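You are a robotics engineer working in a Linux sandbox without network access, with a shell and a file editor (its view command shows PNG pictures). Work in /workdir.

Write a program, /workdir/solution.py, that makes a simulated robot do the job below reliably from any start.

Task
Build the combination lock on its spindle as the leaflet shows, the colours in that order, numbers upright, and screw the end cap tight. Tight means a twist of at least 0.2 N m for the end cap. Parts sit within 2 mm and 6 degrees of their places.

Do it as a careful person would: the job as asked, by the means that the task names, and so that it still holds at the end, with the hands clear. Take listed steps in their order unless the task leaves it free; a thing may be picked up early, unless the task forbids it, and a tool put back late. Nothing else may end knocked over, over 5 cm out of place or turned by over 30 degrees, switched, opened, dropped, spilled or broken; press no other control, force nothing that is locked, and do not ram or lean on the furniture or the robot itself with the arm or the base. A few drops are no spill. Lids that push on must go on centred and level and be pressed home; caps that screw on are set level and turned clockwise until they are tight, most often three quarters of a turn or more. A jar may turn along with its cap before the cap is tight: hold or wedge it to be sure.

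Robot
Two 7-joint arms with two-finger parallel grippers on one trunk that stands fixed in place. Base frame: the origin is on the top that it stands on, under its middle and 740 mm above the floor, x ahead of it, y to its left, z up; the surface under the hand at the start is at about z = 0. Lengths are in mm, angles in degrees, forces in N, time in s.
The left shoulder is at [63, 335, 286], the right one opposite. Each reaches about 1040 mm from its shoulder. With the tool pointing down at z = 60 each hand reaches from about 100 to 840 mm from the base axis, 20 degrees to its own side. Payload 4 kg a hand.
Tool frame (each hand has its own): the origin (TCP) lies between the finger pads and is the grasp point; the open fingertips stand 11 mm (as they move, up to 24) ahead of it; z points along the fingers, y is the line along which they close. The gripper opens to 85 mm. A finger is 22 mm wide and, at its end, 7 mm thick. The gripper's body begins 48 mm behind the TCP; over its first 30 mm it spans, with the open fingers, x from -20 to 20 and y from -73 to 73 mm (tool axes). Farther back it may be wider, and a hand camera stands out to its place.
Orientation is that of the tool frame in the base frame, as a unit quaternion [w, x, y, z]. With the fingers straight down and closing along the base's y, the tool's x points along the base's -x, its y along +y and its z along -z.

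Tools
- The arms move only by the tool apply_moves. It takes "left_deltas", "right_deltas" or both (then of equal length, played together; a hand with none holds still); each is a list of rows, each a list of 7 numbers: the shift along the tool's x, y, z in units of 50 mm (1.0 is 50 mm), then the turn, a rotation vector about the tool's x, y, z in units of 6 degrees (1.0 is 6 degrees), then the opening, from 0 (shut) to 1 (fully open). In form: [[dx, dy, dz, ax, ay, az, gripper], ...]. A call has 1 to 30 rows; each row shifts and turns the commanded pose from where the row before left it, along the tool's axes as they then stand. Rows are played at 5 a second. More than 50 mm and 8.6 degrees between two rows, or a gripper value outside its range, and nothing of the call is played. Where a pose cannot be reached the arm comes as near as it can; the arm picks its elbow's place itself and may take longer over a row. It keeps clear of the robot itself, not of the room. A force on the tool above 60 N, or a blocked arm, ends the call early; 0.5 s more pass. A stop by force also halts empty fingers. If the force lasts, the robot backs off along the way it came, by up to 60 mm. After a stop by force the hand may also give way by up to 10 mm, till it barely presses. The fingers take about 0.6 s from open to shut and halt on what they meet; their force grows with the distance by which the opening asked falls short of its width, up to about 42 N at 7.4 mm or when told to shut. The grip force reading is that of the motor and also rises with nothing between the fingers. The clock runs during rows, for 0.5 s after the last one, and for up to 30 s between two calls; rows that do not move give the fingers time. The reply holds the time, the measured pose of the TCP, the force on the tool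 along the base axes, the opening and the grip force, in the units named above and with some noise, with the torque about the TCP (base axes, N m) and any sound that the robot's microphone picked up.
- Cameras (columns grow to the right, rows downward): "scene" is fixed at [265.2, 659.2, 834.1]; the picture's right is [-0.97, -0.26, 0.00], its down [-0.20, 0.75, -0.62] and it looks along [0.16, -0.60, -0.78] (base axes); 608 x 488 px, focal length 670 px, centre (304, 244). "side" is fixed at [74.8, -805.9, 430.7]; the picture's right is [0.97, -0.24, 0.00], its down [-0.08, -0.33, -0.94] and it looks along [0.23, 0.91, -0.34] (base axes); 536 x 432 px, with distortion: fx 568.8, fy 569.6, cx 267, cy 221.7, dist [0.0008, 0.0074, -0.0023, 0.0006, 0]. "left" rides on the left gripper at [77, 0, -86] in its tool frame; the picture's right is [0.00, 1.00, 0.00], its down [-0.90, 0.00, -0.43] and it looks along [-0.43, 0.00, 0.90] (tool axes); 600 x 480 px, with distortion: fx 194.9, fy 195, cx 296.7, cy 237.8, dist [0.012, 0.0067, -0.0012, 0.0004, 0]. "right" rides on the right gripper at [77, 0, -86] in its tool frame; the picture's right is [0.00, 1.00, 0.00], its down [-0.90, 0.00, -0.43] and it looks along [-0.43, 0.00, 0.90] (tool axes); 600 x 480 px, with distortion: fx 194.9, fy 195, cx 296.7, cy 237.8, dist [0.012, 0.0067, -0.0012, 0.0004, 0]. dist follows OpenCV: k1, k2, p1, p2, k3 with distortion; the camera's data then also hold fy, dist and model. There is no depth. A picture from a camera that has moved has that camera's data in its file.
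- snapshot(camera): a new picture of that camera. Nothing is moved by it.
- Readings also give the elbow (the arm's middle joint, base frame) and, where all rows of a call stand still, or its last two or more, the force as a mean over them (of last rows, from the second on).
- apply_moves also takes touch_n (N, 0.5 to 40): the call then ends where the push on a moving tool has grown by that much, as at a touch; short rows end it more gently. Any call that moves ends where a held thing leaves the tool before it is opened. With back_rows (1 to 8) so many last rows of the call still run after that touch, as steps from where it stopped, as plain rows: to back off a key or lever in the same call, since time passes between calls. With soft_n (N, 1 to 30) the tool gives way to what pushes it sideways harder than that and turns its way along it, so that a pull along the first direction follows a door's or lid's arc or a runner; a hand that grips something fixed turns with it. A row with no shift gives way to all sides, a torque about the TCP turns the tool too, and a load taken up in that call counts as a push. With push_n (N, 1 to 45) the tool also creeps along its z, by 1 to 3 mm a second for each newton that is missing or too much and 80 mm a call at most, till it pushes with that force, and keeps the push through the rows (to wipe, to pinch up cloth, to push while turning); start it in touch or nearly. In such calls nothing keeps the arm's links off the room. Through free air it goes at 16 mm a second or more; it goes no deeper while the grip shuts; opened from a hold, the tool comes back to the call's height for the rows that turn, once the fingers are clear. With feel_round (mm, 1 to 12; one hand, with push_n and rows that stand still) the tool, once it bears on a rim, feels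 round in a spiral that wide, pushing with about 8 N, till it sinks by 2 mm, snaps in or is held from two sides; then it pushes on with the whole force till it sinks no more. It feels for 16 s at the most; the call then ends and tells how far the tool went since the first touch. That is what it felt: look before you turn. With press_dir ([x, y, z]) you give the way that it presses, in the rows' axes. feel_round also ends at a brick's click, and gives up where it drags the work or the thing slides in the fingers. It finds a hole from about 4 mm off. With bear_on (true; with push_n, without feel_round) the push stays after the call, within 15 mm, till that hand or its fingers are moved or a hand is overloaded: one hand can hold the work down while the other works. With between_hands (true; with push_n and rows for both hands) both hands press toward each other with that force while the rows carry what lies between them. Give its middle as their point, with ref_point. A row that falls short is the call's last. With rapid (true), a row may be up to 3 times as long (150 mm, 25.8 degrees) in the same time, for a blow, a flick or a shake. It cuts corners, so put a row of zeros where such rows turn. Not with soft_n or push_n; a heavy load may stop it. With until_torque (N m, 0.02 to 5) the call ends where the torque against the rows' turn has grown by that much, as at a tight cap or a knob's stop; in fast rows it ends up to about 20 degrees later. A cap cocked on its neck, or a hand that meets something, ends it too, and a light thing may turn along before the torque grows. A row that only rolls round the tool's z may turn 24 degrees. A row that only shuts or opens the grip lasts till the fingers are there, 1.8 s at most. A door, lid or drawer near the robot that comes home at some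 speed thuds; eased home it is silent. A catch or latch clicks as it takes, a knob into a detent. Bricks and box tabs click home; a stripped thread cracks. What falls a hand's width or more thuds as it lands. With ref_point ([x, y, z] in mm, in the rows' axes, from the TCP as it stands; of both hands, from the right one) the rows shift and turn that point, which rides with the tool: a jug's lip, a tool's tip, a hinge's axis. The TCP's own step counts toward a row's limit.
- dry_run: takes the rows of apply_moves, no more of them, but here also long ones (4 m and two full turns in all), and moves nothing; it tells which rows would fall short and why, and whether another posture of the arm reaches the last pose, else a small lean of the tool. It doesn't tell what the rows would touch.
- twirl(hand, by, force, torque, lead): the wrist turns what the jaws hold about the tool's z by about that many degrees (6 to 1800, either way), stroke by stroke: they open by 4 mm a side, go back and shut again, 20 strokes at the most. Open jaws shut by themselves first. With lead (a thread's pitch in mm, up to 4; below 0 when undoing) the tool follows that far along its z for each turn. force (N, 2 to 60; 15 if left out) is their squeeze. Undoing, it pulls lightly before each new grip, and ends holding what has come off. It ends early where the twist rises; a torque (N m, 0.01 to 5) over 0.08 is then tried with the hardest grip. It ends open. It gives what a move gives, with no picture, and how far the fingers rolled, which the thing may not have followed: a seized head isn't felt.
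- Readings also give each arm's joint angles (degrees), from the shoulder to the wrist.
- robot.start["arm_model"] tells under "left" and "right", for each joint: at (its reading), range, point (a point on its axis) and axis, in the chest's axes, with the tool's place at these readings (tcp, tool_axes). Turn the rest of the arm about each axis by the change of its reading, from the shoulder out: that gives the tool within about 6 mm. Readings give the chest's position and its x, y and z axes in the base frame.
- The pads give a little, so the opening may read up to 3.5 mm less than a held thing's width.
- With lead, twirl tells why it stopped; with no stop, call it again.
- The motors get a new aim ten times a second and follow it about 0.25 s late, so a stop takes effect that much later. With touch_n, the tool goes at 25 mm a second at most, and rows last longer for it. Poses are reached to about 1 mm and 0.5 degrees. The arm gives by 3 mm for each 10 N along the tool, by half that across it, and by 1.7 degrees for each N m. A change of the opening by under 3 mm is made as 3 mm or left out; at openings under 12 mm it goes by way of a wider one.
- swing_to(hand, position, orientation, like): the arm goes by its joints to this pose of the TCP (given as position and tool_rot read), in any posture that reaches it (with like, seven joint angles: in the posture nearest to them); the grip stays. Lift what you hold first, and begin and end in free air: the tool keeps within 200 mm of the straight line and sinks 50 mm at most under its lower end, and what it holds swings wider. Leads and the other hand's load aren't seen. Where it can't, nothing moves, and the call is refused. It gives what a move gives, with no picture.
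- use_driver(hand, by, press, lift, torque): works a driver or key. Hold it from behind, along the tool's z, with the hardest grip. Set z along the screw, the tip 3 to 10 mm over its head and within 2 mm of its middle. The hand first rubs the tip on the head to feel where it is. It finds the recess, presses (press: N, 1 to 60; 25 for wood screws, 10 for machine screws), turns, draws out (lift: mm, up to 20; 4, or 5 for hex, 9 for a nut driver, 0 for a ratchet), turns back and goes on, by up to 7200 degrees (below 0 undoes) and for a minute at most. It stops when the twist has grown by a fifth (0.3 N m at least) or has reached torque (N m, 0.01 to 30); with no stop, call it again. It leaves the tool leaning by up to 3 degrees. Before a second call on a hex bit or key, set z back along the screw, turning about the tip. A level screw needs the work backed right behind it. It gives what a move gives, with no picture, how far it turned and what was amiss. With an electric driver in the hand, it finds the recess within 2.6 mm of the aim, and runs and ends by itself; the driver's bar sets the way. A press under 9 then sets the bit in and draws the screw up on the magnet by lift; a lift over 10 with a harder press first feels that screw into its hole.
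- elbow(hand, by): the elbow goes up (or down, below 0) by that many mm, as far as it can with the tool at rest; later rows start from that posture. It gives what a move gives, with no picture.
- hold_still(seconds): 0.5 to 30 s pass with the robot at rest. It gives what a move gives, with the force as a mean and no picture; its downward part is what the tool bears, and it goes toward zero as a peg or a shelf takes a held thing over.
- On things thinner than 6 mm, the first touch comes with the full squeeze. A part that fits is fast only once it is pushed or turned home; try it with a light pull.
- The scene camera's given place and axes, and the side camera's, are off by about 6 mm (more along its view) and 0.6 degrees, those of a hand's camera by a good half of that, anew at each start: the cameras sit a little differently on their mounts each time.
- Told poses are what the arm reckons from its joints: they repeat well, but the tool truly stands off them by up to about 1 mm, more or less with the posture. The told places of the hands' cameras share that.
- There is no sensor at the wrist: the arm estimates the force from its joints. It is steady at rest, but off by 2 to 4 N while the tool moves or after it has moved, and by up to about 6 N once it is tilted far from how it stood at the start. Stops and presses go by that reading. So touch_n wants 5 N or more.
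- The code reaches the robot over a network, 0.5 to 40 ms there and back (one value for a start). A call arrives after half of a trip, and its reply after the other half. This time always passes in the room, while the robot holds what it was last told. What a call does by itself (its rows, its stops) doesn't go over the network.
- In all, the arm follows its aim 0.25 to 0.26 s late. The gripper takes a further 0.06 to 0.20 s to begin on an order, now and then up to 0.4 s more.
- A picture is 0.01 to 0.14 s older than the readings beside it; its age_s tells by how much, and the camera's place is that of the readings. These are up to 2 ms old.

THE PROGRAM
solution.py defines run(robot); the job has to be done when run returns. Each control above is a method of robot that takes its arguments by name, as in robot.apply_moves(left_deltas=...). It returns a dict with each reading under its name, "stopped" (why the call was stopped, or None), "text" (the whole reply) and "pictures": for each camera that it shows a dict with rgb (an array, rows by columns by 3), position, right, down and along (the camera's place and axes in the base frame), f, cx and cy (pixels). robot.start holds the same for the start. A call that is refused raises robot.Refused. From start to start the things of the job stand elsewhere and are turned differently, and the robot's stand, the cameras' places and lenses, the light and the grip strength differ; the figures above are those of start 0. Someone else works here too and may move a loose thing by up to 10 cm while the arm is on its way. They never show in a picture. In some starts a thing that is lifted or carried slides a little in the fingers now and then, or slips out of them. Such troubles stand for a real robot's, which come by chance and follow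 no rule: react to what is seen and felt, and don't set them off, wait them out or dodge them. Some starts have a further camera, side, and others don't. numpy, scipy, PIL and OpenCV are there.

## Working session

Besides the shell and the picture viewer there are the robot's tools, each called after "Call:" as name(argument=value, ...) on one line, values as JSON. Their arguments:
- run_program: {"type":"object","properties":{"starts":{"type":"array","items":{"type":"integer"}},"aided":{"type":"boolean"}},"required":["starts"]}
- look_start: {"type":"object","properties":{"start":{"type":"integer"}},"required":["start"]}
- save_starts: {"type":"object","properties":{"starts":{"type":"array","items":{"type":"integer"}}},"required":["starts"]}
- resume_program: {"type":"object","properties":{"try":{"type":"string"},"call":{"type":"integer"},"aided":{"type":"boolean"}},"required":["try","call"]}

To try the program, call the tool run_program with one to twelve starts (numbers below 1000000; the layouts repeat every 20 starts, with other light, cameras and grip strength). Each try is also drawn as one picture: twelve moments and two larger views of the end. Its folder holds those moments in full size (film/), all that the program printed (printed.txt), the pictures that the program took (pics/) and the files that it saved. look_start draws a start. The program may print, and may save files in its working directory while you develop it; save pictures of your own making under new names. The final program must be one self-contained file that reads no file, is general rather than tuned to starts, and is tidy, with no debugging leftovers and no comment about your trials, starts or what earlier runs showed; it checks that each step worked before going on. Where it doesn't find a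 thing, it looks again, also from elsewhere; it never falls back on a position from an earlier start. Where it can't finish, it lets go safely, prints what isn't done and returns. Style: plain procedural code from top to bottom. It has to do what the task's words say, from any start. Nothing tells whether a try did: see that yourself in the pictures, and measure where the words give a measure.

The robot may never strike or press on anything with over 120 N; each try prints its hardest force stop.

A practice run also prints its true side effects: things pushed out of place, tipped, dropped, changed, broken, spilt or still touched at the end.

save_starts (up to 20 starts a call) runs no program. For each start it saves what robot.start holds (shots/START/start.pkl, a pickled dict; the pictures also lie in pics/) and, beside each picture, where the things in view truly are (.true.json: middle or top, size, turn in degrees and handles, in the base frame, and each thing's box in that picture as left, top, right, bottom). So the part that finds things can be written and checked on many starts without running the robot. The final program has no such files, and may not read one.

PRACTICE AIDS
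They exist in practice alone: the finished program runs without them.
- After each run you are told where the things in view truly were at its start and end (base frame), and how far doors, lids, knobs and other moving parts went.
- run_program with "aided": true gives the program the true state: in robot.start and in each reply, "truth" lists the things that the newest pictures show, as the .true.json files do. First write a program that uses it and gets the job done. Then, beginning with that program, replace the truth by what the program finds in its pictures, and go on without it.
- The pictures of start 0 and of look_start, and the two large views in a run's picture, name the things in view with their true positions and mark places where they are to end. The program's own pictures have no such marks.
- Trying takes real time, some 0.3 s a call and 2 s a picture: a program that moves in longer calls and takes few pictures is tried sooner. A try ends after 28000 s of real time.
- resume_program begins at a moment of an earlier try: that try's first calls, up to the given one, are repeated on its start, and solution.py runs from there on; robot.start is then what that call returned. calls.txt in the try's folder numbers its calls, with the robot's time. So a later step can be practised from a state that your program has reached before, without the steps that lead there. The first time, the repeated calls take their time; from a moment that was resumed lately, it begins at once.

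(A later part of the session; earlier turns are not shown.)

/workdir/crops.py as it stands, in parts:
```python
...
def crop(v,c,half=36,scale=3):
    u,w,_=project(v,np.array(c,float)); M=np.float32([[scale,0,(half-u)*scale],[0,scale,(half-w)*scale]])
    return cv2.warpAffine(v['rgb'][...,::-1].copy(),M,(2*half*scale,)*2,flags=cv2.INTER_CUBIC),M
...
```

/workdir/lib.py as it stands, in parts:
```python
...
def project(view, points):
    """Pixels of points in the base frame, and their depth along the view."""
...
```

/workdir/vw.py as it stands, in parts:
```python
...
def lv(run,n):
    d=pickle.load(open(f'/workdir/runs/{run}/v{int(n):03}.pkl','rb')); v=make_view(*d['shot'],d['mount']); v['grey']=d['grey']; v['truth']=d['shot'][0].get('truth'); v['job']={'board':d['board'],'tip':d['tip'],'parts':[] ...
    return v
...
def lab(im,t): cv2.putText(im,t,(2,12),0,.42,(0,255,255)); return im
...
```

```bash
cd /workdir; sed -n '1,400p' runs/013_start28/log.txt | grep -v '!! call.*touch\|the force on the tool' | cut -c1-250 | awk 'NR<=175'
```

```text
   0.0 survey (call 0)
  10.8 !! call 2 swing_to right:  | [ 429.6 -560.1  349.8] F [0.5, -1.4, -1.7] open 85.3 
  43.0 fit_hub  (view3) [ 457.98 -500.81   15.  ] = <None [ 449.  -509.8   12.1] tilt 58 s 0.55>
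  43.0 fit_hub  (view3) [ 179.98 -498.81   15.  ] = <None [ 186.  -507.8   10.5] tilt 90 s 0.39>
  43.0 fit_hub  (view3) [ 221.98 -500.81   15.  ] = <None [ 231.  -509.8   10.5] tilt 90 s 0.34>
  43.0 fit_hub  (view3) [ 407.98 -426.81   15.  ] = <None [ 408.  -426.8   16. ] tilt 0 s 0.00>
  43.0 fit_hub  (view3) [ 173.98 -428.81   15.  ] = <None [ 174.  -428.8   16. ] tilt 0 s 0.00>
  43.0 fit_hub  (view3) [ 281.98 -500.81   15.  ] = <None [ 275.  -509.8   12.1] tilt 58 s 0.33>
  43.0 fit_hub  (view3) [ 337.98 -498.81   15.  ] = <None [ 331.  -507.8   10.5] tilt 90 s 0.29>
  43.0 fit_hub  (view3) [ 313.98 -500.81   15.  ] = <None [ 305.  -509.8   12.1] tilt 58 s 0.32>
  43.0 fit_hub  (view3) [ 457.98 -500.81   15.  ] = <None [ 449.  -509.8   12.1] tilt 58 s 0.55>
  43.0 fit_hub  (view3) [ 179.98 -498.81   15.  ] = <None [ 186.  -507.8   10.5] tilt 90 s 0.39>
  43.0 fit_hub  (view3) [ 221.98 -500.81   15.  ] = <None [ 231.  -509.8   10.5] tilt 90 s 0.34>
  43.0 fit_hub  (view3) [ 407.98 -426.81   15.  ] = <None [ 408.  -426.8   16. ] tilt 0 s 0.00>
  43.0 fit_hub  (view3) [ 173.98 -428.81   15.  ] = <None [ 174.  -428.8   16. ] tilt 0 s 0.00>
  43.0 fit_hub  (view3) [ 281.98 -500.81   15.  ] = <None [ 275.  -509.8   12.1] tilt 58 s 0.33>
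  43.0 fit_hub  (view3) [ 337.98 -498.81   15.  ] = <None [ 331.  -507.8   10.5] tilt 90 s 0.29>
  43.0 fit_hub  (view3) [ 313.98 -500.81   15.  ] = <None [ 305.  -509.8   12.1] tilt 58 s 0.32>
  43.0   mounts ([ 1.58  1.11  0.38  0.03 -0.02 -0.06], [-2.02  1.89 -0.42 -0.01  0.02  0.18]) (0.91, 0.93) tip [ 234.9 -131.1  139. ]
  43.0   <blue [ 331.9 -377.3   15.4] tilt 0 s 0.89> <green [ 187.6 -351.    15.6] tilt 0 s 0.89> <red [ 224.8 -268.2   15.6] tilt 0 s 0.85> <orange [ 248.1 -326.5   15.4] tilt 0 s 0.82> <hub [155.   74.2  11.7] tilt 45 s 0.81> <hub [  89.  -206.8   
  90.1 read_colours  view7 = (1.00, (blue, yellow, red, green, orange))
  90.1 ==== hub (call 49)
 106.5 TRUTH new code hub [191.0, -96.0, 15.0] tilt 0
 111.0 identify  (view8, view9) [208.98 -46.81  15.  ] (hub) True = (<hub [209.  -46.8  16. ] tilt 0 s 0.00>)
 111.0 examine  left <hub [209.  -46.8  15. ] tilt 0 s 0.61> ([213.71 -44.09  39.29], h-150/l33) = False
 111.0 survey (call 66)
 141.8 fit_hub  (view10) [153.98 -54.81  15.  ] = <None [152.  -55.8  11.7] tilt 45 s 0.84>
 141.8 fit_hub  (view13) [157.98  73.19  15.  ] = <None [155.   74.2  11.7] tilt 45 s 0.84>
 141.8 fit_hub  (view12) [ 457.98 -500.81   15.  ] = <None [ 450.  -509.8   12.1] tilt 58 s 0.56>
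 141.8 fit_hub  (view12) [ 175.98 -498.81   15.  ] = <None [ 184.  -507.8   10.5] tilt 90 s 0.44>
 141.8 fit_hub  (view12) [ 217.98 -500.81   15.  ] = <None [ 227.  -509.8   12.1] tilt 58 s 0.39>
 141.8 fit_hub  (view12) [ 313.98 -500.81   15.  ] = <None [ 321.  -509.8   12.1] tilt 58 s 0.33>
 141.8 fit_hub  (view12) [ 285.98 -500.81   15.  ] = <None [ 281.  -509.8   12.1] tilt 58 s 0.31>
 141.8 fit_hub  (view10) [469.98 -42.81  15.  ] = <None [470.  -42.8   7. ] tilt 0 s 0.00>
 141.8 fit_hub  (view10) [153.98 -54.81  15.  ] = <None [152.  -55.8  11.7] tilt 45 s 0.84>
 141.8 fit_hub  (view13) [157.98  73.19  15.  ] = <None [155.   74.2  11.7] tilt 45 s 0.84>
 141.8 fit_hub  (view12) [ 457.98 -500.81   15.  ] = <None [ 450.  -509.8   12.1] tilt 58 s 0.56>
 141.8 fit_hub  (view12) [ 175.98 -498.81   15.  ] = <None [ 184.  -507.8   10.5] tilt 90 s 0.44>
 141.8 fit_hub  (view12) [ 217.98 -500.81   15.  ] = <None [ 227.  -509.8   12.1] tilt 58 s 0.39>
 141.8 fit_hub  (view12) [ 313.98 -500.81   15.  ] = <None [ 321.  -509.8   12.1] tilt 58 s 0.33>
 141.8 fit_hub  (view12) [ 285.98 -500.81   15.  ] = <None [ 281.  -509.8   12.1] tilt 58 s 0.31>
 141.8 fit_hub  (view10) [469.98 -42.81  15.  ] = <None [470.  -42.8   7. ] tilt 0 s 0.00>
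 141.8   mounts ([ 1.58  1.11  0.38  0.03 -0.02 -0.06], [-2.02  1.89 -0.42 -0.01  0.02  0.18]) (0.91, 0.93) tip [ 234.9 -131.1  139. ]
 141.8   <blue [ 331.9 -377.4   15.2] tilt 0 s 0.89> <green [ 187.6 -351.3   15.2] tilt 0 s 0.87> <orange [ 248.1 -326.4   15.5] tilt 0 s 0.82> <red [ 224.6 -268.4   15.2] tilt 0 s 0.82> <hub [  89.  -206.8    6. ] tilt 0 s 0.80> <collar [ 335.8 -227
 195.8 identify  (view16, view17) [  88.98 -206.81    6.  ] (hub) True = (<hub [  89.  -204.8    6. ] tilt 0 s 0.80>)
 195.8 examine  left <hub [  89.  -204.8    6. ] tilt 0 s 0.80> ([  92.84 -202.96   30.29], h-135/l33) = True
 195.8 plan_grasp  <hub [  89.  -204.8    6. ] tilt 0 s 0.80> (left) = <plan left [  92.8 -201.    30.3] h-135/l33 direct True ll 33 s 44>
 195.8 > take  <hub [  89.  -204.8    6. ] tilt 0 s 0.80> <plan left [  92.8 -201.    30.3] h-135/l33 direct True ll 33 s 44>
 199.4   fit_hub  (view18) [  88.98 -204.81    6.  ] = <None [  90.  -205.8    6. ] tilt 0 s 0.69>
 205.9 < take = [-8.65 -0.   23.34]
 205.9 > take_aim  left <hub [  89.  -204.8    6. ] tilt 0 s 0.80> [-8.65 -0.   23.34]
 208.7   refit view19 <hub [ 253.6 -123.4  157. ] tilt 0 s 0.80> (2, 2, 0.50, 1, 1, 1) .. = ([ 253.27 -123.39  156.95], [-0.  0.  1.], 0.52)
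 208.7   fit_tip  view19 = ([ 234.84 -130.56  138.99], 0.64)
 208.7 < take_aim = ([ 240.37 -128.36  169.04], h-160/l33)
 208.7 > thread  left [ 240.37 -128.36  169.04] h-160/l33 146.50 43.30 3.00 ..
 220.8   sink  left [ 240.37 -128.36  169.04] h-160/l33 43.30 = 42.76
 220.8 < thread = 42.76
 227.3 refit view20 <hub [ 234.8 -130.6   49. ] tilt 0 s 0.80> (0.70, 0.70, 4, 2, 2, 2) .. = ([ 234.44 -130.7    48.34], [-0.   -0.01  1.  ], 0.48)
 227.3 level_on_spindle  left <hub [  89.  -204.8    6. ] tilt 0 s 0.80> 43.00 = 42.34
 227.3 ==== blue (call 142)
 227.3 dry: left hand would fall short: row 1 (row 1: joint 6 at its end (1 is at the shoulder); short by 22.0 mm and 0.0 degrees; another posture of the arm reaches the last pose)
 227.3 travel  left [430. 560. 350.] h0/l0 = False
 236.1 !! call 145 swing_to left:  | [430.  559.5 349.8] F [0.2, 0.3, -0.8] open 34.9 
 251.5 identify  (view21, view22) [ 331.87 -377.35   15.23] (ring) True = (<blue [ 333.2 -374.2   16.2] tilt 0 s 0.75>)
 251.5 examine  right <blue [ 333.2 -374.2   16.2] tilt 0 s 0.75> ([ 334.27 -373.2    38.51], h-120/l33) = True
 251.5 plan_grasp  <blue [ 333.2 -374.2   16.2] tilt 0 s 0.75> (right) = <plan right [ 335.6 -370.    39.5] h-120/l33 direct True ll 33 s 40>
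 251.5 > take  <blue [ 333.2 -374.2   16.2] tilt 0 s 0.75> <plan right [ 335.6 -370.    39.5] h-120/l33 direct True ll 33 s 40>
 255.4   refit view23 <blue [ 333.2 -374.2   16.2] tilt 0 s 0.75> (3, 3, 0.30, 1, 1, 1) .. = ([ 332.73 -374.76   16.19], [ 0. -0.  1.], 0.66)
 262.0 < take = [-8.65 -0.   22.14]
 262.0 > take_aim  right <blue [ 333.2 -374.2   16.2] tilt 0 s 0.75> [-8.65 -0.   22.14]
 267.4   refit view24 <blue [ 222.7 -106.1  157.4] tilt 0 s 0.75> (2, 2, 0.50, 1, 1, 1) .. = ([ 222.43 -105.92  157.44], [ 0. -0.  1.], 0.52)
 267.4   fit_tip  view24 = ([ 235.75 -130.71  138.5 ], 0.63)
 267.4 < take_aim = ([ 232.02 -127.29  166.96], h-60/l33)
 267.4 > thread  right [ 232.02 -127.29  166.96] h-60/l33 146.50 43.30 3.00 ..
 280.5   sink  right [ 232.02 -127.29  166.96] h-60/l33 43.30 = 44.54
 280.5 < thread = 44.54
 286.2 refit view25 <blue [ 235.8 -130.7   49. ] tilt 0 s 0.75> (0.70, 0.70, 4, 2, 2, 2) .. = ([ 235.9  -130.99   50.79], [ 0.   -0.01  1.  ], 0.65)
 286.2 level_on_spindle  right <blue [ 333.2 -374.2   16.2] tilt 0 s 0.75> 43.00 = 44.79
 286.2 ==== spacer (call 187)
 311.1 identify  (view26, view27) [346.39  41.81  18.7 ] (spacer) True = (<spacer [344.8  41.4  18.6] tilt 0 s 0.81>)
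 311.1 examine  left <spacer [344.8  41.4  18.6] tilt 0 s 0.81> ([348.88  46.12  37.75], h-120/l33) = True
 311.1 plan_grasp  <spacer [344.8  41.4  18.6] tilt 0 s 0.81> (left) = <plan left [347.3  45.7  37.7] h-120/l33 direct True ll 33 s 56>
 311.1 > take  <spacer [344.8  41.4  18.6] tilt 0 s 0.81> <plan left [347.3  45.7  37.7] h-120/l33 direct True ll 33 s 56>
 315.8   refit view28 <spacer [344.8  41.4  18.6] tilt 0 s 0.81> (3, 3, 0.30, 1, 1, 1) .. = ([344.83  41.29  18.69], [-0. -0.  1.], 0.80)
 321.7 < take = [-6.2   0.   18.69]
 321.7 > take_aim  left <spacer [344.8  41.4  18.6] tilt 0 s 0.81> [-6.2   0.   18.69]
 327.8   refit view29 <spacer [ 260.9 -135.7  152.8] tilt 0 s 0.81> (2, 2, 0.50, 1, 1, 1) .. = ([ 260.55 -136.09  152.79], [0. 0. 1.], 0.60)
 327.8   fit_tip  view29 = ([ 234.35 -131.1   138.5 ], 0.68)
 327.8 < take_aim = ([ 239.21 -131.11  158.41], h170/l33)
 327.8 > thread  left [ 239.21 -131.11  158.41] h170/l33 146.50 59.70 3.00 ..
 339.1   sink  left [ 239.21 -131.11  158.41] h170/l33 59.70 = 59.89
 339.1 < thread = 59.89
 347.3 refit view30 <spacer [ 234.4 -131.1   56.7] tilt 0 s 0.81> (0.70, 0.70, 4, 2, 2, 2) .. = ([ 234.48 -130.98   57.35], [ 0.01 -0.    1.  ], 0.57)
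 347.3 level_on_spindle  left <spacer [344.8  41.4  18.6] tilt 0 s 0.81> 55.20 = 55.85
 347.3 ==== hub (call 239)
 357.8 identify  (view31, view32) [ 281.98 -105.81   15.  ] (hub) True = (<hub [ 281.  -105.8   15. ] tilt 0 s 0.76>)
 357.8 examine  left <hub [ 281.  -105.8   15. ] tilt 0 s 0.76> ([ 294.11 -105.81   37.37], h-180/l48) = True
 357.8 plan_grasp  <hub [ 281.  -105.8   15. ] tilt 0 s 0.76> (left) = <plan left [ 293.1 -105.8   37.4] h-180/l48 direct False ll 48 s 29>
 357.8 > take  <hub [ 281.  -105.8   15. ] tilt 0 s 0.76> <plan left [ 293.1 -105.8   37.4] h-180/l48 direct False ll 48 s 29>
 360.5   fit_hub  (view33) [ 280.98 -105.81   15.  ] = <None [ 280.  -104.8   15. ] tilt 0 s 0.66>
 366.9 < take = [-8.51  0.   23.98]
 366.9 > lay_flat  left <hub [ 281.  -105.8   15. ] tilt 0 s 0.76> [-8.51  0.   23.98] 48.00
 377.0 < lay_flat = None
 399.3 TRUTH new code hub [298.0, -54.0, 15.0] tilt 0
 400.7 identify  (view34, view35) [296.2  -54.36  15.  ] (hub) True = (<hub [299.2 -53.4  15. ] tilt 0 s 0.80>)
 400.7 examine  right <hub [299.2 -53.4  15. ] tilt 0 s 0.80> ([300.92 -57.08  39.29], h150/l33) = True
 400.7 plan_grasp  <hub [299.2 -53.4  15. ] tilt 0 s 0.80> (right) = <plan right [303.9 -56.1  39.3] h150/l33 direct True ll 33 s 53>
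 400.7 > take  <hub [299.2 -53.4  15. ] tilt 0 s 0.80> <plan right [303.9 -56.1  39.3] h150/l33 direct True ll 33 s 53>
 404.2   fit_hub  (view36) [299.2  -53.36  15.  ] = <None [298.2 -53.4  15. ] tilt 0 s 0.59>
 410.7 < take = [-8.65 -0.   23.34]
 410.7 > take_aim  right <hub [299.2 -53.4  15. ] tilt 0 s 0.80> [-8.65 -0.   23.34]
 412.9   refit view37 <hub [ 252.8 -141.7  156.8] tilt 0 s 0.80> (2, 2, 0.50, 1, 1, 1) .. = ([ 253.89 -141.82  156.94], [0. 0. 1.], 0.61)
 412.9   fit_tip  view37 = ([ 235.53 -129.45  138.5 ], 0.48)
 412.9 < take_aim = ([ 237.54 -132.44  167.96], h150/l33)
 412.9 > thread  right [ 237.54 -132.44  167.96] h150/l33 146.50 58.80 3.00 ..
 423.7   sink  right [ 237.54 -132.44  167.96] h150/l33 58.80 = 60.34
 423.7 < thread = 60.34
 428.8 refit view38 <hub [ 235.5 -129.5   64.5] tilt 0 s 0.80> (0.70, 0.70, 4, 2, 2, 2) .. = ([ 235.91 -129.7    66.03], [ 0.   -0.01  1.  ], 0.62)
 428.8 level_on_spindle  right <hub [299.2 -53.4  15. ] tilt 0 s 0.80> 58.50 = 60.03
 428.8 ==== yellow (call 307)
 455.3 identify  (view39, view40) [ 149.36 -159.71   12.41] (ring) True = (<yellow [ 149.5 -159.    11.1] tilt 19 s 0.71>)
 455.3 examine  left <yellow [ 149.5 -159.    11.1] tilt 19 s 0.71> ([ 137.71 -157.51   30.6 ], h169/l-40) = True
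 455.3 plan_grasp  <yellow [ 149.5 -159.    11.1] tilt 19 s 0.71> (left) = <plan left [ 138.2 -159.2   28.2] h1/l48 direct False ll 29 s 34>
 455.3 > take  <yellow [ 149.5 -159.    11.1] tilt 19 s 0.71> <plan left [ 138.2 -159.2   28.2] h1/l48 direct False ll 29 s 34>
 461.3   refit view41 <yellow [ 149.5 -159.    11.1] tilt 19 s 0.71> (3, 3, 0.30, 1, 1, 1) .. = ([ 149.9  -158.46   11.1 ], [-0.33 -0.01  0.94], 0.63)
 466.6 < take = [-5.17 -0.   19.77]
 466.6 > lay_flat  left <yellow [ 149.5 -159.    11.1] tilt 19 s 0.71> [-5.17 -0.   19.77] 28.81
 477.4 < lay_flat = None
 480.8 TRUTH new yellow number ring [296.0, 5.0, 15.0] tilt 0
 482.3 identify  (view42, view43) [295.79   5.3   15.  ] (ring) True = (<yellow [296.    4.4  14.9] tilt 0 s 0.61>)
 482.3 examine  left <yellow [296.    4.4  14.9] tilt 0 s 0.61> ([291.63   2.9   38.28], h30/l33) = True
 482.3 plan_grasp  <yellow [296.    4.4  14.9] tilt 0 s 0.61> (left) = <plan left [291.9   2.   38.2] h30/l33 direct True ll 33 s 55>
 482.3 > take  <yellow [296.    4.4  14.9] tilt 0 s 0.61> <plan left [291.9   2.   38.2] h30/l33 direct True ll 33 s 55>
 485.8   refit view44 <yellow [296.    4.4  14.9] tilt 0 s 0.61> (3, 3, 0.30, 1, 1, 1) .. = ([296.22   4.16  14.89], [-0.  0.  1.], 0.63)
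 492.6 < take = [-8.65  0.   22.14]
 492.6 > take_aim  left <yellow [296.    4.4  14.9] tilt 0 s 0.61> [-8.65  0.   22.14]
 506.2   refit view45 <yellow [ 244.8 -103.8  156.9] tilt 0 s 0.61> (2, 2, 0.50, 1, 1, 1) .. = ([ 244.5  -103.65  156.91], [ 0. -0.  1.], 0.56)
 506.2   fit_tip  view45 = ([ 236.03 -127.48  138.5 ], 0.44)
 506.2 < take_aim = ([ 237.83 -123.03  167.29], h-110/l33)
 506.2 > thread  left [ 237.83 -123.03  167.29] h-110/l33 146.50 58.80 3.00 ..
 517.9   sink  left [ 237.83 -123.03  167.29] h-110/l33 58.80 = 71.01
 523.2   sink  left [ 238.63 -123.03  167.29] h-110/l33 58.80 = 71.11
 529.3   sink  left [ 238.23 -122.34  167.29] h-110/l33 58.80 = 71.31
 534.8   sink  left [ 237.43 -122.34  167.29] h-110/l33 58.80 = 70.81
 540.0   sink  left [ 237.03 -123.03  167.29] h-110/l33 58.80 = 70.81
 545.5   sink  left [ 237.43 -123.73  167.29] h-110/l33 58.80 = 71.11
 550.9   sink  left [ 238.23 -123.73  167.29] h-110/l33 58.80 = 71.01
 556.2   sink  left [ 239.43 -123.03  167.29] h-110/l33 58.80 = 71.21
 561.8   sink  left [ 238.63 -121.65  167.29] h-110/l33 58.80 = 71.11
 567.0   sink  left [ 237.03 -121.65  167.29] h-110/l33 58.80 = 71.41
 572.6   sink  left [ 236.23 -123.03  167.29] h-110/l33 58.80 = 70.31
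 577.1   sink  left [ 237.03 -124.42  167.29] h-110/l33 58.80 = 58.71
 577.1 < thread = 58.71
 582.6 refit view46 <yellow [ 236.  -127.5   64.5] tilt 0 s 0.61> (0.70, 0.70, 4, 2, 2, 2) .. = ([ 236.   -127.5    71.07], [-0.  0.  1.], 0.22)
 582.6 level_on_spindle  left <yellow [296.    4.4  14.9] tilt 0 s 0.61> 58.50 = None
 582.6 ==== spacer (call 444)
 605.9 identify  (view47, view48) [345.35 -27.34  17.85] (spacer) True = (<spacer [346.3 -25.7  19.6] tilt 0 s 0.82>)
 605.9 examine  right <spacer [346.3 -25.7  19.6] tilt 0 s 0.82> ([347.83 -31.65  36.9 ], h120/l33) = True
 605.9 plan_grasp  <spacer [346.3 -25.7  19.6] tilt 0 s 0.82> (right) = <plan right [348.8 -30.   38.6] h120/l33 direct True ll 33 s 55>
 605.9 > take  <spacer [346.3 -25.7  19.6] tilt 0 s 0.82> <plan right [348.8 -30.   38.6] h120/l33 direct True ll 33 s 55>
 611.7   refit view49 <spacer [346.3 -25.7  19.6] tilt 0 s 0.82> (3, 3, 0.30, 1, 1, 1) .. = ([346.21 -25.53  19.64], [-0.  0.  1.], 0.79)
 618.2 < take = [-6.2  -0.   18.69]
 618.2 > take_aim  right <spacer [346.3 -25.7  19.6] tilt 0 s 0.82> [-6.2  -0.   18.69]
 620.8   refit view50 <spacer [ 259.3 -140.5  152.4] tilt 0 s 0.82> (2, 2, 0.50, 1, 1, 1) .. = ([ 259.28 -140.85  152.58], [-0.  0.  1.], 0.64)
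 620.8   fit_tip  view50 = ([ 235.73 -129.61  138.5 ], 0.55)
 620.8 < take_aim = ([ 238.64 -131.77  158.32], h150/l33)
 620.8 > thread  right [ 238.64 -131.77  158.32] h150/l33 146.50 75.20 3.00 ..
 629.7   sink  right [ 238.64 -131.77  158.32] h150/l33 75.20 = 76.88
 629.7 < thread = 76.88
 634.6 refit view51 <spacer [ 235.7 -129.6   72.2] tilt 0 s 0.82> (0.70, 0.70, 4, 2, 2, 2) .. = ([ 236.34 -130.     72.68], [0. 0. 1.], 0.60)
 634.6 level_on_spindle  right <spacer [346.3 -25.7  19.6] tilt 0 s 0.82> 70.70 = 71.18
 634.6 ==== hub (call 490)
 652.7 identify  (view52, view53) [190.98 -96.81  15.  ] (hub) True = (<hub [192.  -94.8  15. ] tilt 0 s 0.60>)
 652.7 examine  right <hub [192.  -94.8  15. ] tilt 0 s 0.60> ([188.26 -92.09 251.39], h-60/l33) = True
 652.7 plan_grasp  <hub [192.  -94.8  15. ] tilt 0 s 0.60> (right) = <plan right [189.3 -90.1 251.4] h-60/l33 direct True ll 33 s -14>
```

```bash
cd /workdir; grep -n '' runs/013_start28/log.txt | awk -F: '$1>=195' | grep -E 'plan_grasp|examine|survey|<hub.*<hub|dry|travel' | cut -c1-420 | head -50
```

```text
198: 652.7 examine  right <hub [192.  -94.8  15. ] tilt 0 s 0.60> ([188.26 -92.09 251.39], h-60/l33) = True
199: 652.7 plan_grasp  <hub [192.  -94.8  15. ] tilt 0 s 0.60> (right) = <plan right [189.3 -90.1 251.4] h-60/l33 direct True ll 33 s -14>
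204: 691.1 examine  left <hub [192.  -96.8  15. ] tilt 0 s 0.60> ([186.53 -94.81 305.07], h0/l33) = True
205: 691.1 plan_grasp  <hub [192.  -96.8  15. ] tilt 0 s 0.60> (left) = <plan left [186.5 -96.8 305.1] h0/l33 direct True ll 33 s -18>
210: 708.9 examine  left <hub [191.  -95.8  15. ] tilt 0 s 0.63> ([187.26 -94.09 278.23], h-30/l33) = True
211: 708.9 plan_grasp  <hub [191.  -95.8  15. ] tilt 0 s 0.63> (left) = <plan left [186.3 -93.1 278.2] h-30/l33 direct True ll 33 s -28>
216: 740.9 examine  right <hub [192.  -94.8  15. ] tilt 0 s 0.60> ([186.26 -93.09 278.23], h-30/l33) = True
217: 740.9 plan_grasp  <hub [192.  -94.8  15. ] tilt 0 s 0.60> (right) = <plan right [187.3 -92.1 278.2] h-30/l33 direct True ll 33 s -26>
222: 760.0 examine  right <hub [192.  -94.8  15. ] tilt 0 s 0.60> ([189.26 -90.09 251.39], h-60/l33) = True
223: 760.0 plan_grasp  <hub [192.  -94.8  15. ] tilt 0 s 0.60> (right) = <plan right [189.3 -90.1 251.4] h-60/l33 direct True ll 33 s -34>
228: 799.7 examine  left <hub [191.  -95.8  15. ] tilt 0 s 0.63> ([186.53 -94.81 305.07], h0/l33) = True
229: 799.7 plan_grasp  <hub [191.  -95.8  15. ] tilt 0 s 0.63> (left) = <plan left [185.5 -95.8 305.1] h0/l33 direct True ll 33 s -38>
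234: 815.0 examine  left <hub [191.  -95.8  15. ] tilt 0 s 0.60> ([190.98 -95.81  68.7 ], h-15/l0) = True
235: 815.0 plan_grasp  <hub [191.  -95.8  15. ] tilt 0 s 0.60> (left) = <plan left [191.  -95.8  68.7] h-30/l0 direct False ll 0 s -44>
240: 851.8 examine  right <hub [192.  -95.8  15. ] tilt 0 s 0.58> ([190.98 -95.81  68.7 ], h105/l0) = True
241: 851.8 plan_grasp  <hub [192.  -95.8  15. ] tilt 0 s 0.58> (right) = <plan right [192.  -95.8  68.7] h0/l0 direct False ll 0 s -47>
246: 886.4 examine  left <hub [191.  -95.8  15. ] tilt 0 s 0.61> ([191.98 -95.81  68.7 ], h-75/l0) = True
247: 886.4 plan_grasp  <hub [191.  -95.8  15. ] tilt 0 s 0.61> (left) = <plan left [188.3 -91.1 251.4] h-60/l33 direct True ll 33 s -48>
252: 914.2 examine  right <hub [192.  -95.8  15. ] tilt 0 s 0.58> ([190.98 -95.81  68.7 ], h105/l0) = True
253: 914.2 plan_grasp  <hub [192.  -95.8  15. ] tilt 0 s 0.58> (right) = <plan right [192.  -95.8  68.7] h-30/l0 direct False ll 0 s -51>
258: 946.9 examine  left <hub [191.  -95.8  15. ] tilt 0 s 0.62> ([191.98 -95.81  68.7 ], h-75/l0) = True
259: 946.9 plan_grasp  <hub [191.  -95.8  15. ] tilt 0 s 0.62> (left) = <plan left [191.  -95.8  68.7] h-60/l0 direct False ll 0 s -52>
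264: 982.6 examine  right <hub [192.  -95.8  15. ] tilt 0 s 0.58> ([190.98 -95.81  68.7 ], h105/l0) = True
265: 982.6 plan_grasp  <hub [192.  -95.8  15. ] tilt 0 s 0.58> (right) = <plan right [192.  -95.8  68.7] h-60/l0 direct False ll 0 s -55>
270:1016.1 examine  left <hub [191.  -96.8  15. ] tilt 0 s 0.50> ([191.98 -95.81  68.7 ], h-180/l0) = True
271:1016.1 plan_grasp  <hub [191.  -96.8  15. ] tilt 0 s 0.50> (left) = <plan left [191.  -96.8  68.7] h165/l0 direct False ll 0 s -56>
276:1059.2 examine  right <hub [191.  -95.8  15. ] tilt 0 s 0.59> ([190.98 -96.81  68.7 ], h105/l0) = True
277:1059.2 plan_grasp  <hub [191.  -95.8  15. ] tilt 0 s 0.59> (right) = <plan right [186.3 -93.1 278.2] h-30/l33 direct True ll 33 s -58>
282:1095.7 examine  left <hub [191.  -95.8  15. ] tilt 0 s 0.51> ([190.98 -95.81  68.7 ], h135/l0) = True
283:1095.7 plan_grasp  <hub [191.  -95.8  15. ] tilt 0 s 0.51> (left) = <plan left [191.  -95.8  68.7] h135/l0 direct False ll 0 s -61>
288:1137.7 examine  right <hub [192.  -95.8  15. ] tilt 0 s 0.59> ([190.98 -95.81  68.7 ], h105/l0) = True
289:1137.7 plan_grasp  <hub [192.  -95.8  15. ] tilt 0 s 0.59> (right) = <plan right [192.  -95.8  68.7] h105/l0 direct False ll 0 s -63>
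```

```bash
cd /workdir; ls runs/013_start28 | head -20; ls runs/013_start28/film
```

```text
calls.txt
film
film.png
log.txt
pics
printed.txt
solution.py
v001.pkl
v002.pkl
v003.pkl
v004.pkl
v005.pkl
v006.pkl
v007.pkl
v008.pkl
v009.pkl
v010.pkl
v011.pkl
v012.pkl
v013.pkl
00_0s.png
01_43s.png
02_90s.png
03_134s.png
04_210s.png
05_291s.png
06_362s.png
07_501s.png
08_687s.png
09_894s.png
10_994s.png
11_1158s.png
```

View /workdir/runs/013_start28/film.png

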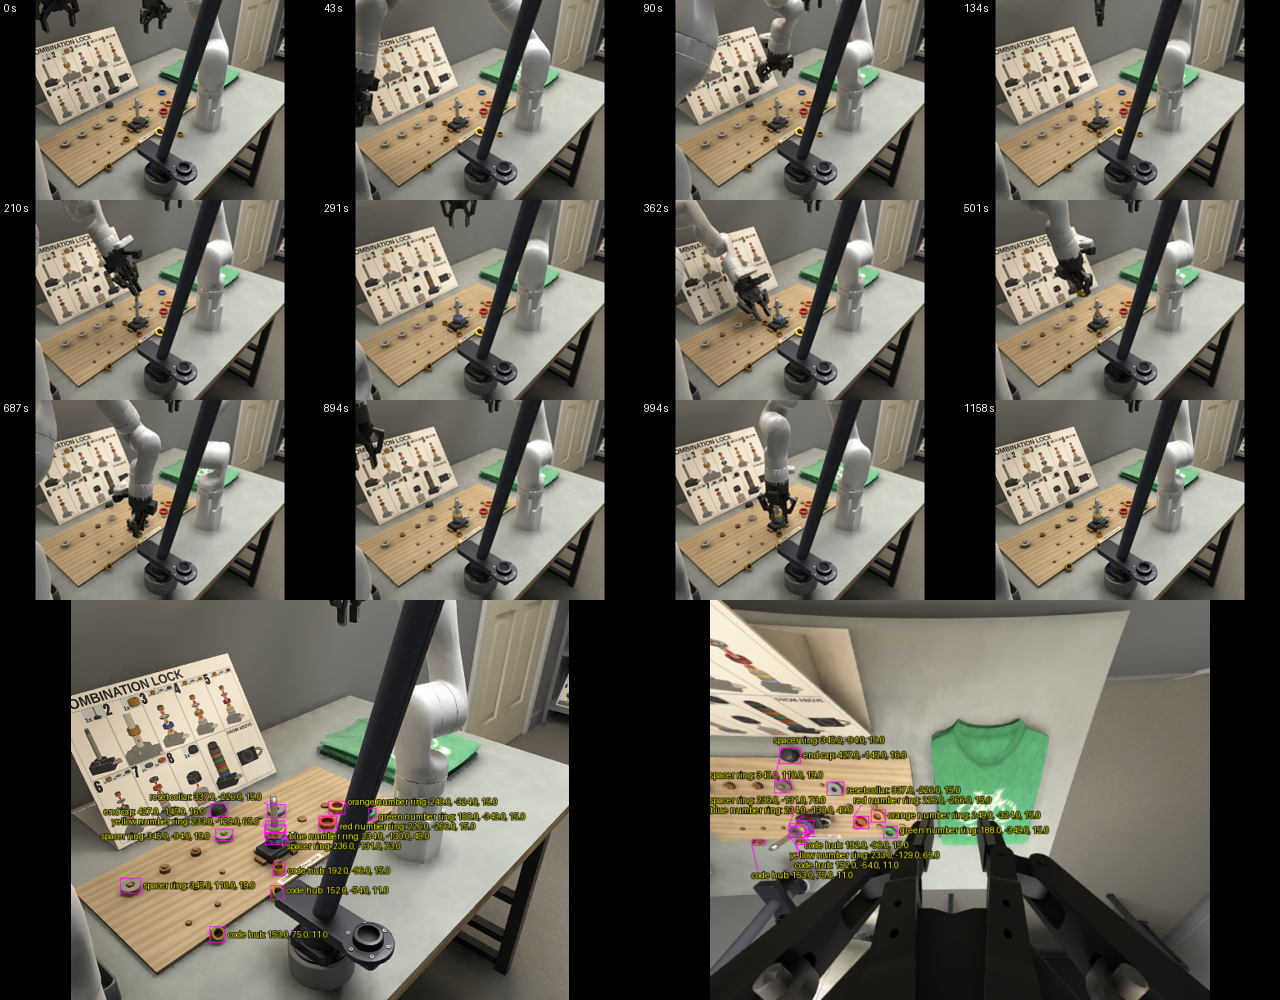

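```bash
cd /workdir; cat tab.py; python3 tab.py | cut -c1-260 | head -40
```

```text
import json,glob,pickle
for i in range(20):
    seen={}
    for f in glob.glob(f'shots/{i}/pics/*.true.json'):
        for t in json.load(open(f))['things']:
            seen[(t['name'],tuple(t.get('centre',t.get('top',[]))))]=t
    d=pickle.load(open(f'shots/{i}/start.pkl','rb'))
    print(i,len(seen),'L',d['left_position'],'R',d['right_position'],'chest',d['chest position'],list(d['pictures']), d['pictures']['right']['f'],d['pictures']['right']['rgb'].shape)
    print('   ','; '.join(f"{k[0].split()[0][:3]}({k[1][0]:.0f},{k[1][1]:.0f},{k[1][2]:.0f})"+(f"T{t['tilt']}" if t['tilt'] else '') for k,t in sorted(seen.items())))
0 16 L [499.4, 379.3, 339.3] R [372.1, -54.1, 322.6] chest [-0.1, -0.1, 285.9] ['scene', 'right', 'left', 'side'] 194.9 (480, 600, 3)
    blu(308,-197,15); cod(251,265,15); cod(308,293,15); cod(333,-7,15); cod(334,84,15); cod(346,276,15); end(420,-176,19); gre(196,32,11)T18; ora(229,-122,15); red(201,151,12)T21; res(446,-57,15); spa(395,55,19); spa(395,123,19); spa(395,191,19); spa(395,259,1
1 16 L [478.1, 502.6, 273.0] R [376.3, 16.0, 332.1] chest [-0.1, 0.1, 285.7] ['scene', 'right', 'left', 'side'] 194.9 (480, 600, 3)
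    blu(278,-234,15); cod(177,131,15); cod(179,77,15); cod(221,356,6)T180; cod(278,93,15); cod(290,300,15); end(397,-128,19); gre(263,-135,15); ora(191,-126,15); red(351,-241,15); res(370,-44,15); spa(345,55,19); spa(345,123,19); spa(345,191,19); spa(345,259,1
2 16 L [384.5, 252.1, 344.8] R [444.7, -119.2, 315.1] chest [-0.0, -0.1, 285.9] ['scene', 'right', 'left', 'side'] 194.9 (480, 600, 3)
    blu(278,-380,15)T1; cod(204,-63,12)T43; cod(218,189,15); cod(310,61,15); cod(359,217,15); cod(484,160,11)T90; end(467,12,19); gre(226,-169,15); ora(198,-287,11)T18; red(260,52,15); res(426,-292,15); spa(395,-45,19); spa(395,23,19); spa(395,91,19); spa(395,
3 16 L [442.7, 314.6, 348.6] R [457.0, -47.8, 267.4] chest [-0.1, -0.0, 285.8] ['scene', 'right', 'left', 'side'] 194.9 (480, 600, 3)
    blu(175,0,15); cod(169,87,15); cod(174,186,15); cod(231,251,15); cod(240,176,15); cod(285,-22,15); end(326,-231,19); gre(149,-293,11)T20; ora(205,-218,15); red(380,-277,15); res(377,-51,15); spa(345,5,19); spa(345,73,19); spa(345,141,19); spa(345,209,19); 
4 16 L [426.3, 171.0, 288.4] R [427.7, -169.5, 332.2] chest [-0.1, 0.1, 285.9] ['scene', 'right', 'left', 'side'] 194.9 (480, 600, 3)
    blu(248,45,15); cod(145,18,6); cod(172,-264,15); cod(173,195,15); cod(322,218,15); cod(417,198,15); end(394,-167,19); gre(223,-221,15); ora(358,-351,15); red(152,-118,12)T21; res(404,-278,15); spa(345,-44,19); spa(345,24,19); spa(345,92,19); spa(345,160,19
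5 16 L [425.5, 338.8, 340.0] R [375.5, 17.2, 330.6] chest [-0.1, -0.1, 285.9] ['scene', 'right', 'left', 'side'] 194.9 (480, 600, 3)
    blu(280,-178,15); cod(153,-7,11)T48; cod(197,211,15); cod(279,260,15); cod(352,269,15); cod(395,216,15); end(414,-175,19); gre(356,-271,15); ora(170,79,15)T1; red(265,-269,15); res(290,73,15); spa(345,5,19); spa(345,73,19); spa(345,141,19); spa(345,209,19)
6 16 L [404.2, 219.2, 359.4] R [436.5, -144.8, 322.5] chest [-0.1, 0.0, 285.8] ['scene', 'right', 'left', 'side'] 194.9 (480, 600, 3)
    blu(223,-95,15); cod(197,44,6); cod(226,-152,15); cod(300,-66,15); cod(304,205,6)T180; cod(385,169,15); end(455,-11,19); gre(198,-379,11)T18; ora(228,-306,15); red(202,-226,12)T22; res(345,-347,15); spa(395,-94,19); spa(395,-26,19); spa(395,42,19); spa(395
7 16 L [410.1, 208.0, 357.2] R [434.9, -148.9, 320.2] chest [-0.0, 0.0, 285.8] ['scene', 'right', 'left', 'side'] 194.9 (480, 600, 3)
    blu(233,-348,15); cod(199,106,11)T90; cod(239,39,15); cod(350,101,15); cod(387,194,6); cod(437,97,15); end(453,-242,19); gre(379,-405,15); ora(225,-408,15); red(232,-271,15); res(368,-152,15); spa(395,-94,19); spa(395,-26,19); spa(395,42,19); spa(395,110,1
8 16 L [459.4, 22.3, 361.2] R [353.3, -294.4, 368.4] chest [0.1, 0.0, 285.7] ['scene', 'right', 'left', 'side'] 194.9 (480, 600, 3)
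    blu(332,-375,15); cod(90,-205,6); cod(152,-54,11)T40; cod(153,75,11)T41; cod(208,-47,15); cod(281,-105,15); end(427,-145,16)T28; gre(188,-349,15); ora(248,-324,15); red(226,-266,15); res(337,-226,15); spa(345,-95,19); spa(345,-27,19); spa(345,41,19); spa(3
9 16 L [403.5, 480.0, 295.4] R [368.6, 74.3, 352.6] chest [-0.1, -0.1, 285.9] ['scene', 'right', 'left', 'side'] 194.9 (480, 600, 3)
    blu(169,-5,15)T1; cod(181,100,15); cod(186,286,15); cod(282,285,15); cod(343,308,15); cod(393,309,15); end(429,218,15)T25; gre(336,-242,15); ora(273,-213,15); red(207,-166,15); res(423,4,13)T31; spa(345,56,19); spa(345,124,19); spa(345,192,19); spa(345,260
10 16 L [507.4, 513.8, 267.9] R [376.1, 3.9, 359.6] chest [-0.1, -0.0, 285.8] ['scene', 'right', 'left', 'side'] 194.9 (480, 600, 3)
    blu(152,-200,12)T23; cod(173,249,15); cod(182,160,15); cod(187,-34,15); cod(225,249,15); cod(268,32,15); end(349,-61,19); gre(298,-321,15); ora(277,-144,15); red(205,-146,15); res(373,-254,15); spa(345,5,19); spa(345,73,19); spa(345,141,19); spa(345,209,19
11 16 L [513.5, 377.1, 286.3] R [451.5, -87.5, 275.8] chest [0.0, 0.0, 285.8] ['scene', 'right', 'left', 'side'] 194.9 (480, 600, 3)
    blu(199,-231,11)T19; cod(197,54,10)T90; cod(217,-40,15); cod(268,118,15); cod(337,198,15); cod(362,275,15)T1; end(423,-127,19); gre(376,-278,15); ora(255,-217,15); red(202,119,12)T23; res(454,139,15); spa(395,6,19); spa(395,74,19); spa(395,142,19); spa(395
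12 16 L [432.9, 401.7, 347.3] R [375.6, -24.2, 313.9] chest [-0.1, 0.0, 285.9] ['scene', 'right', 'left', 'side'] 194.9 (480, 600, 3)
    blu(410,-207,15); cod(121,120,6); cod(217,180,15); cod(231,-10,15); cod(243,271,15); cod(274,322,15); end(342,-127,19); gre(312,185,15); ora(201,-141,12)T22; red(230,55,15); res(455,110,15); spa(395,55,19); spa(395,123,19); spa(395,191,19); spa(395,259,19)
13 16 L [417.5, 193.5, 353.6] R [358.2, -115.5, 361.9] chest [-0.0, 0.1, 285.8] ['scene', 'right', 'left', 'side'] 194.9 (480, 600, 3)
    blu(363,-316,15); cod(221,246,6); cod(304,-23,15); cod(319,241,6); cod(331,-174,15); cod(428,222,15); end(372,-255,19); gre(311,-237,15); ora(216,-232,15)T1; red(200,-117,12)T20; res(447,-294,15); spa(395,-44,19); spa(395,24,19); spa(395,92,19); spa(395,16
14 16 L [429.0, 166.1, 272.4] R [431.6, -158.6, 342.1] chest [-0.1, 0.1, 285.9] ['scene', 'right', 'left', 'side'] 194.9 (480, 600, 3)
    blu(391,-366,15); cod(195,-107,6); cod(195,159,6); cod(217,83,15); cod(236,28,15); cod(320,197,6); end(423,-224,19); gre(283,-390,15); ora(367,-430,15); red(225,-175,15); res(465,-112,14)T1; spa(395,-94,19); spa(395,-26,19); spa(395,42,19); spa(395,110,19)
15 16 L [429.7, 162.8, 360.8] R [434.3, -150.9, 343.2] chest [0.1, 0.0, 285.9] ['scene', 'right', 'left', 'side'] 194.9 (480, 600, 3)
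    blu(269,-260,15); cod(221,-272,15); cod(222,74,15); cod(231,198,15); cod(308,212,15); cod(309,39,15); end(438,-230,19); gre(333,-284,15); ora(201,-213,12)T21; red(205,-72,13)T26; res(426,-72,15); spa(395,5,19); spa(395,73,19); spa(395,141,19); spa(395,209,
16 16 L [439.6, 135.2, 314.4] R [408.2, -212.1, 358.8] chest [0.1, 0.1, 285.9] ['scene', 'right', 'left', 'side'] 194.9 (480, 600, 3)
    blu(327,-317,15); cod(211,66,15)T3; cod(217,142,15); cod(239,-199,15); cod(302,-37,15); cod(450,98,15); end(342,-119,19); gre(202,-121,12)T22; ora(205,-380,13)T26; red(255,-245,15); res(445,-165,15); spa(395,-94,19); spa(395,-26,19); spa(395,42,19); spa(39
17 16 L [428.2, 167.4, 368.8] R [437.4, -142.9, 336.9] chest [-0.1, 0.0, 285.9] ['scene', 'right', 'left', 'side'] 194.9 (480, 600, 3)
    blu(212,-264,15)T1; cod(196,-182,6); cod(213,162,15)T2; cod(246,71,15); cod(314,192,6); cod(477,134,11)T47; end(452,-243,19); gre(196,-20,11)T17; ora(378,-393,15); red(301,-379,15); res(337,73,15); spa(395,-94,19); spa(395,-26,19); spa(395,42,19); spa(395,
18 16 L [444.2, 628.8, 281.7] R [370.3, 66.2, 341.3] chest [0.2, -0.0, 285.7] ['scene', 'right', 'left', 'side'] 194.9 (480, 600, 3)
    blu(169,-42,15); cod(146,340,6); cod(222,166,15); cod(242,344,15); cod(259,214,15); cod(404,324,15); end(344,-89,19); gre(243,-180,15); ora(332,-193,15); red(173,45,15); res(424,254,13)T27; spa(345,106,19); spa(345,174,19); spa(345,242,19); spa(345,310,19)
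19 16 L [433.3, 451.8, 319.1] R [376.4, -17.9, 331.7] chest [0.1, -0.1, 285.8] ['scene', 'right', 'left', 'side'] 194.9 (480, 600, 3)
    blu(298,-154,15); cod(176,240,6)T180; cod(212,202,15)T1; cod(236,155,15); cod(327,147,15); cod(415,261,15); end(412,-214,19); gre(225,-314,15); ora(237,-193,15); red(336,-279,15); res(426,-73,15); spa(395,5,19); spa(395,73,19); spa(395,141,19); spa(395,209
```

```bash
cd /workdir; cat > an21.py <<'E'
from vw import *
run=sys.argv[1]
ims=[]
for n in sys.argv[2:]:
    v=lv(run,n); tip=np.array([234.9,-131.1,139.]) if v['job']['tip'] is None else v['job']['tip']
    im,A=crop(v,np.append(tip[:2],30),70,3)
    ax=np.eye(3); ax[:2,:2]=v['job']['board']['axes']
    def P(p):
        u,w,_=project(v,np.append(tip[:2],0)+ax@np.array(p,float)); return int(round(u*3+A[0,2])),int(round(w*3+A[1,2]))
    for z,c in ((9,(0,255,0)),(35,(255,0,255))):
        cs=[(-33,-66),(33,-66),(33,45),(-33,45)]
        for i in range(4): cv2.line(im,P((*cs[i],z)),P((*cs[(i+1)%4],z)),c,1)
    ims.append(lab(im,str(n)))
h=(len(ims)+2)//3
while len(ims)<3*h: ims.append(0*ims[0])
cv2.imwrite('v/a.png',np.vstack([np.hstack(ims[3*i:3*i+3]) for i in range(h)]))
E
cat crops.py | head -30; python3 an21.py 013_start28 52 53 55 56 31 32 33 19 20
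```

```text
from data import *
def crop(v,c,half=36,scale=3):
    u,w,_=project(v,np.array(c,float)); M=np.float32([[scale,0,(half-u)*scale],[0,scale,(half-w)*scale]])
    return cv2.warpAffine(v['rgb'][...,::-1].copy(),M,(2*half*scale,)*2,flags=cv2.INTER_CUBIC),M
def grid(ims,cols,out='/workdir/v/a.png'):
    ims=list(ims)
    while len(ims)%cols: ims.append(np.zeros_like(ims[0]))
    cv2.imwrite(out,np.vstack([np.hstack(ims[i:i+cols]) for i in range(0,len(ims),cols)]))
if __name__=='__main__':
    ims=[]
    for run in RUNS:
        for n,t in enumerate(truth_job(run)['things']):
            k=kind_of(t['name'])
            if (20<t['tilt']<170 and k!='ring') or (k in('cap','collar') and len(ims)<8):
                for i in (0,1):
                    im,_=crop(load(f'{run}/cl_{n:02}_{i}.pkl'),t['centre']); cv2.putText(im,f"{run[-7:]} {k} {t['tilt']}",(2,12),0,.45,(0,255,255)); ims.append(im)
    grid(ims[:40],8)
```

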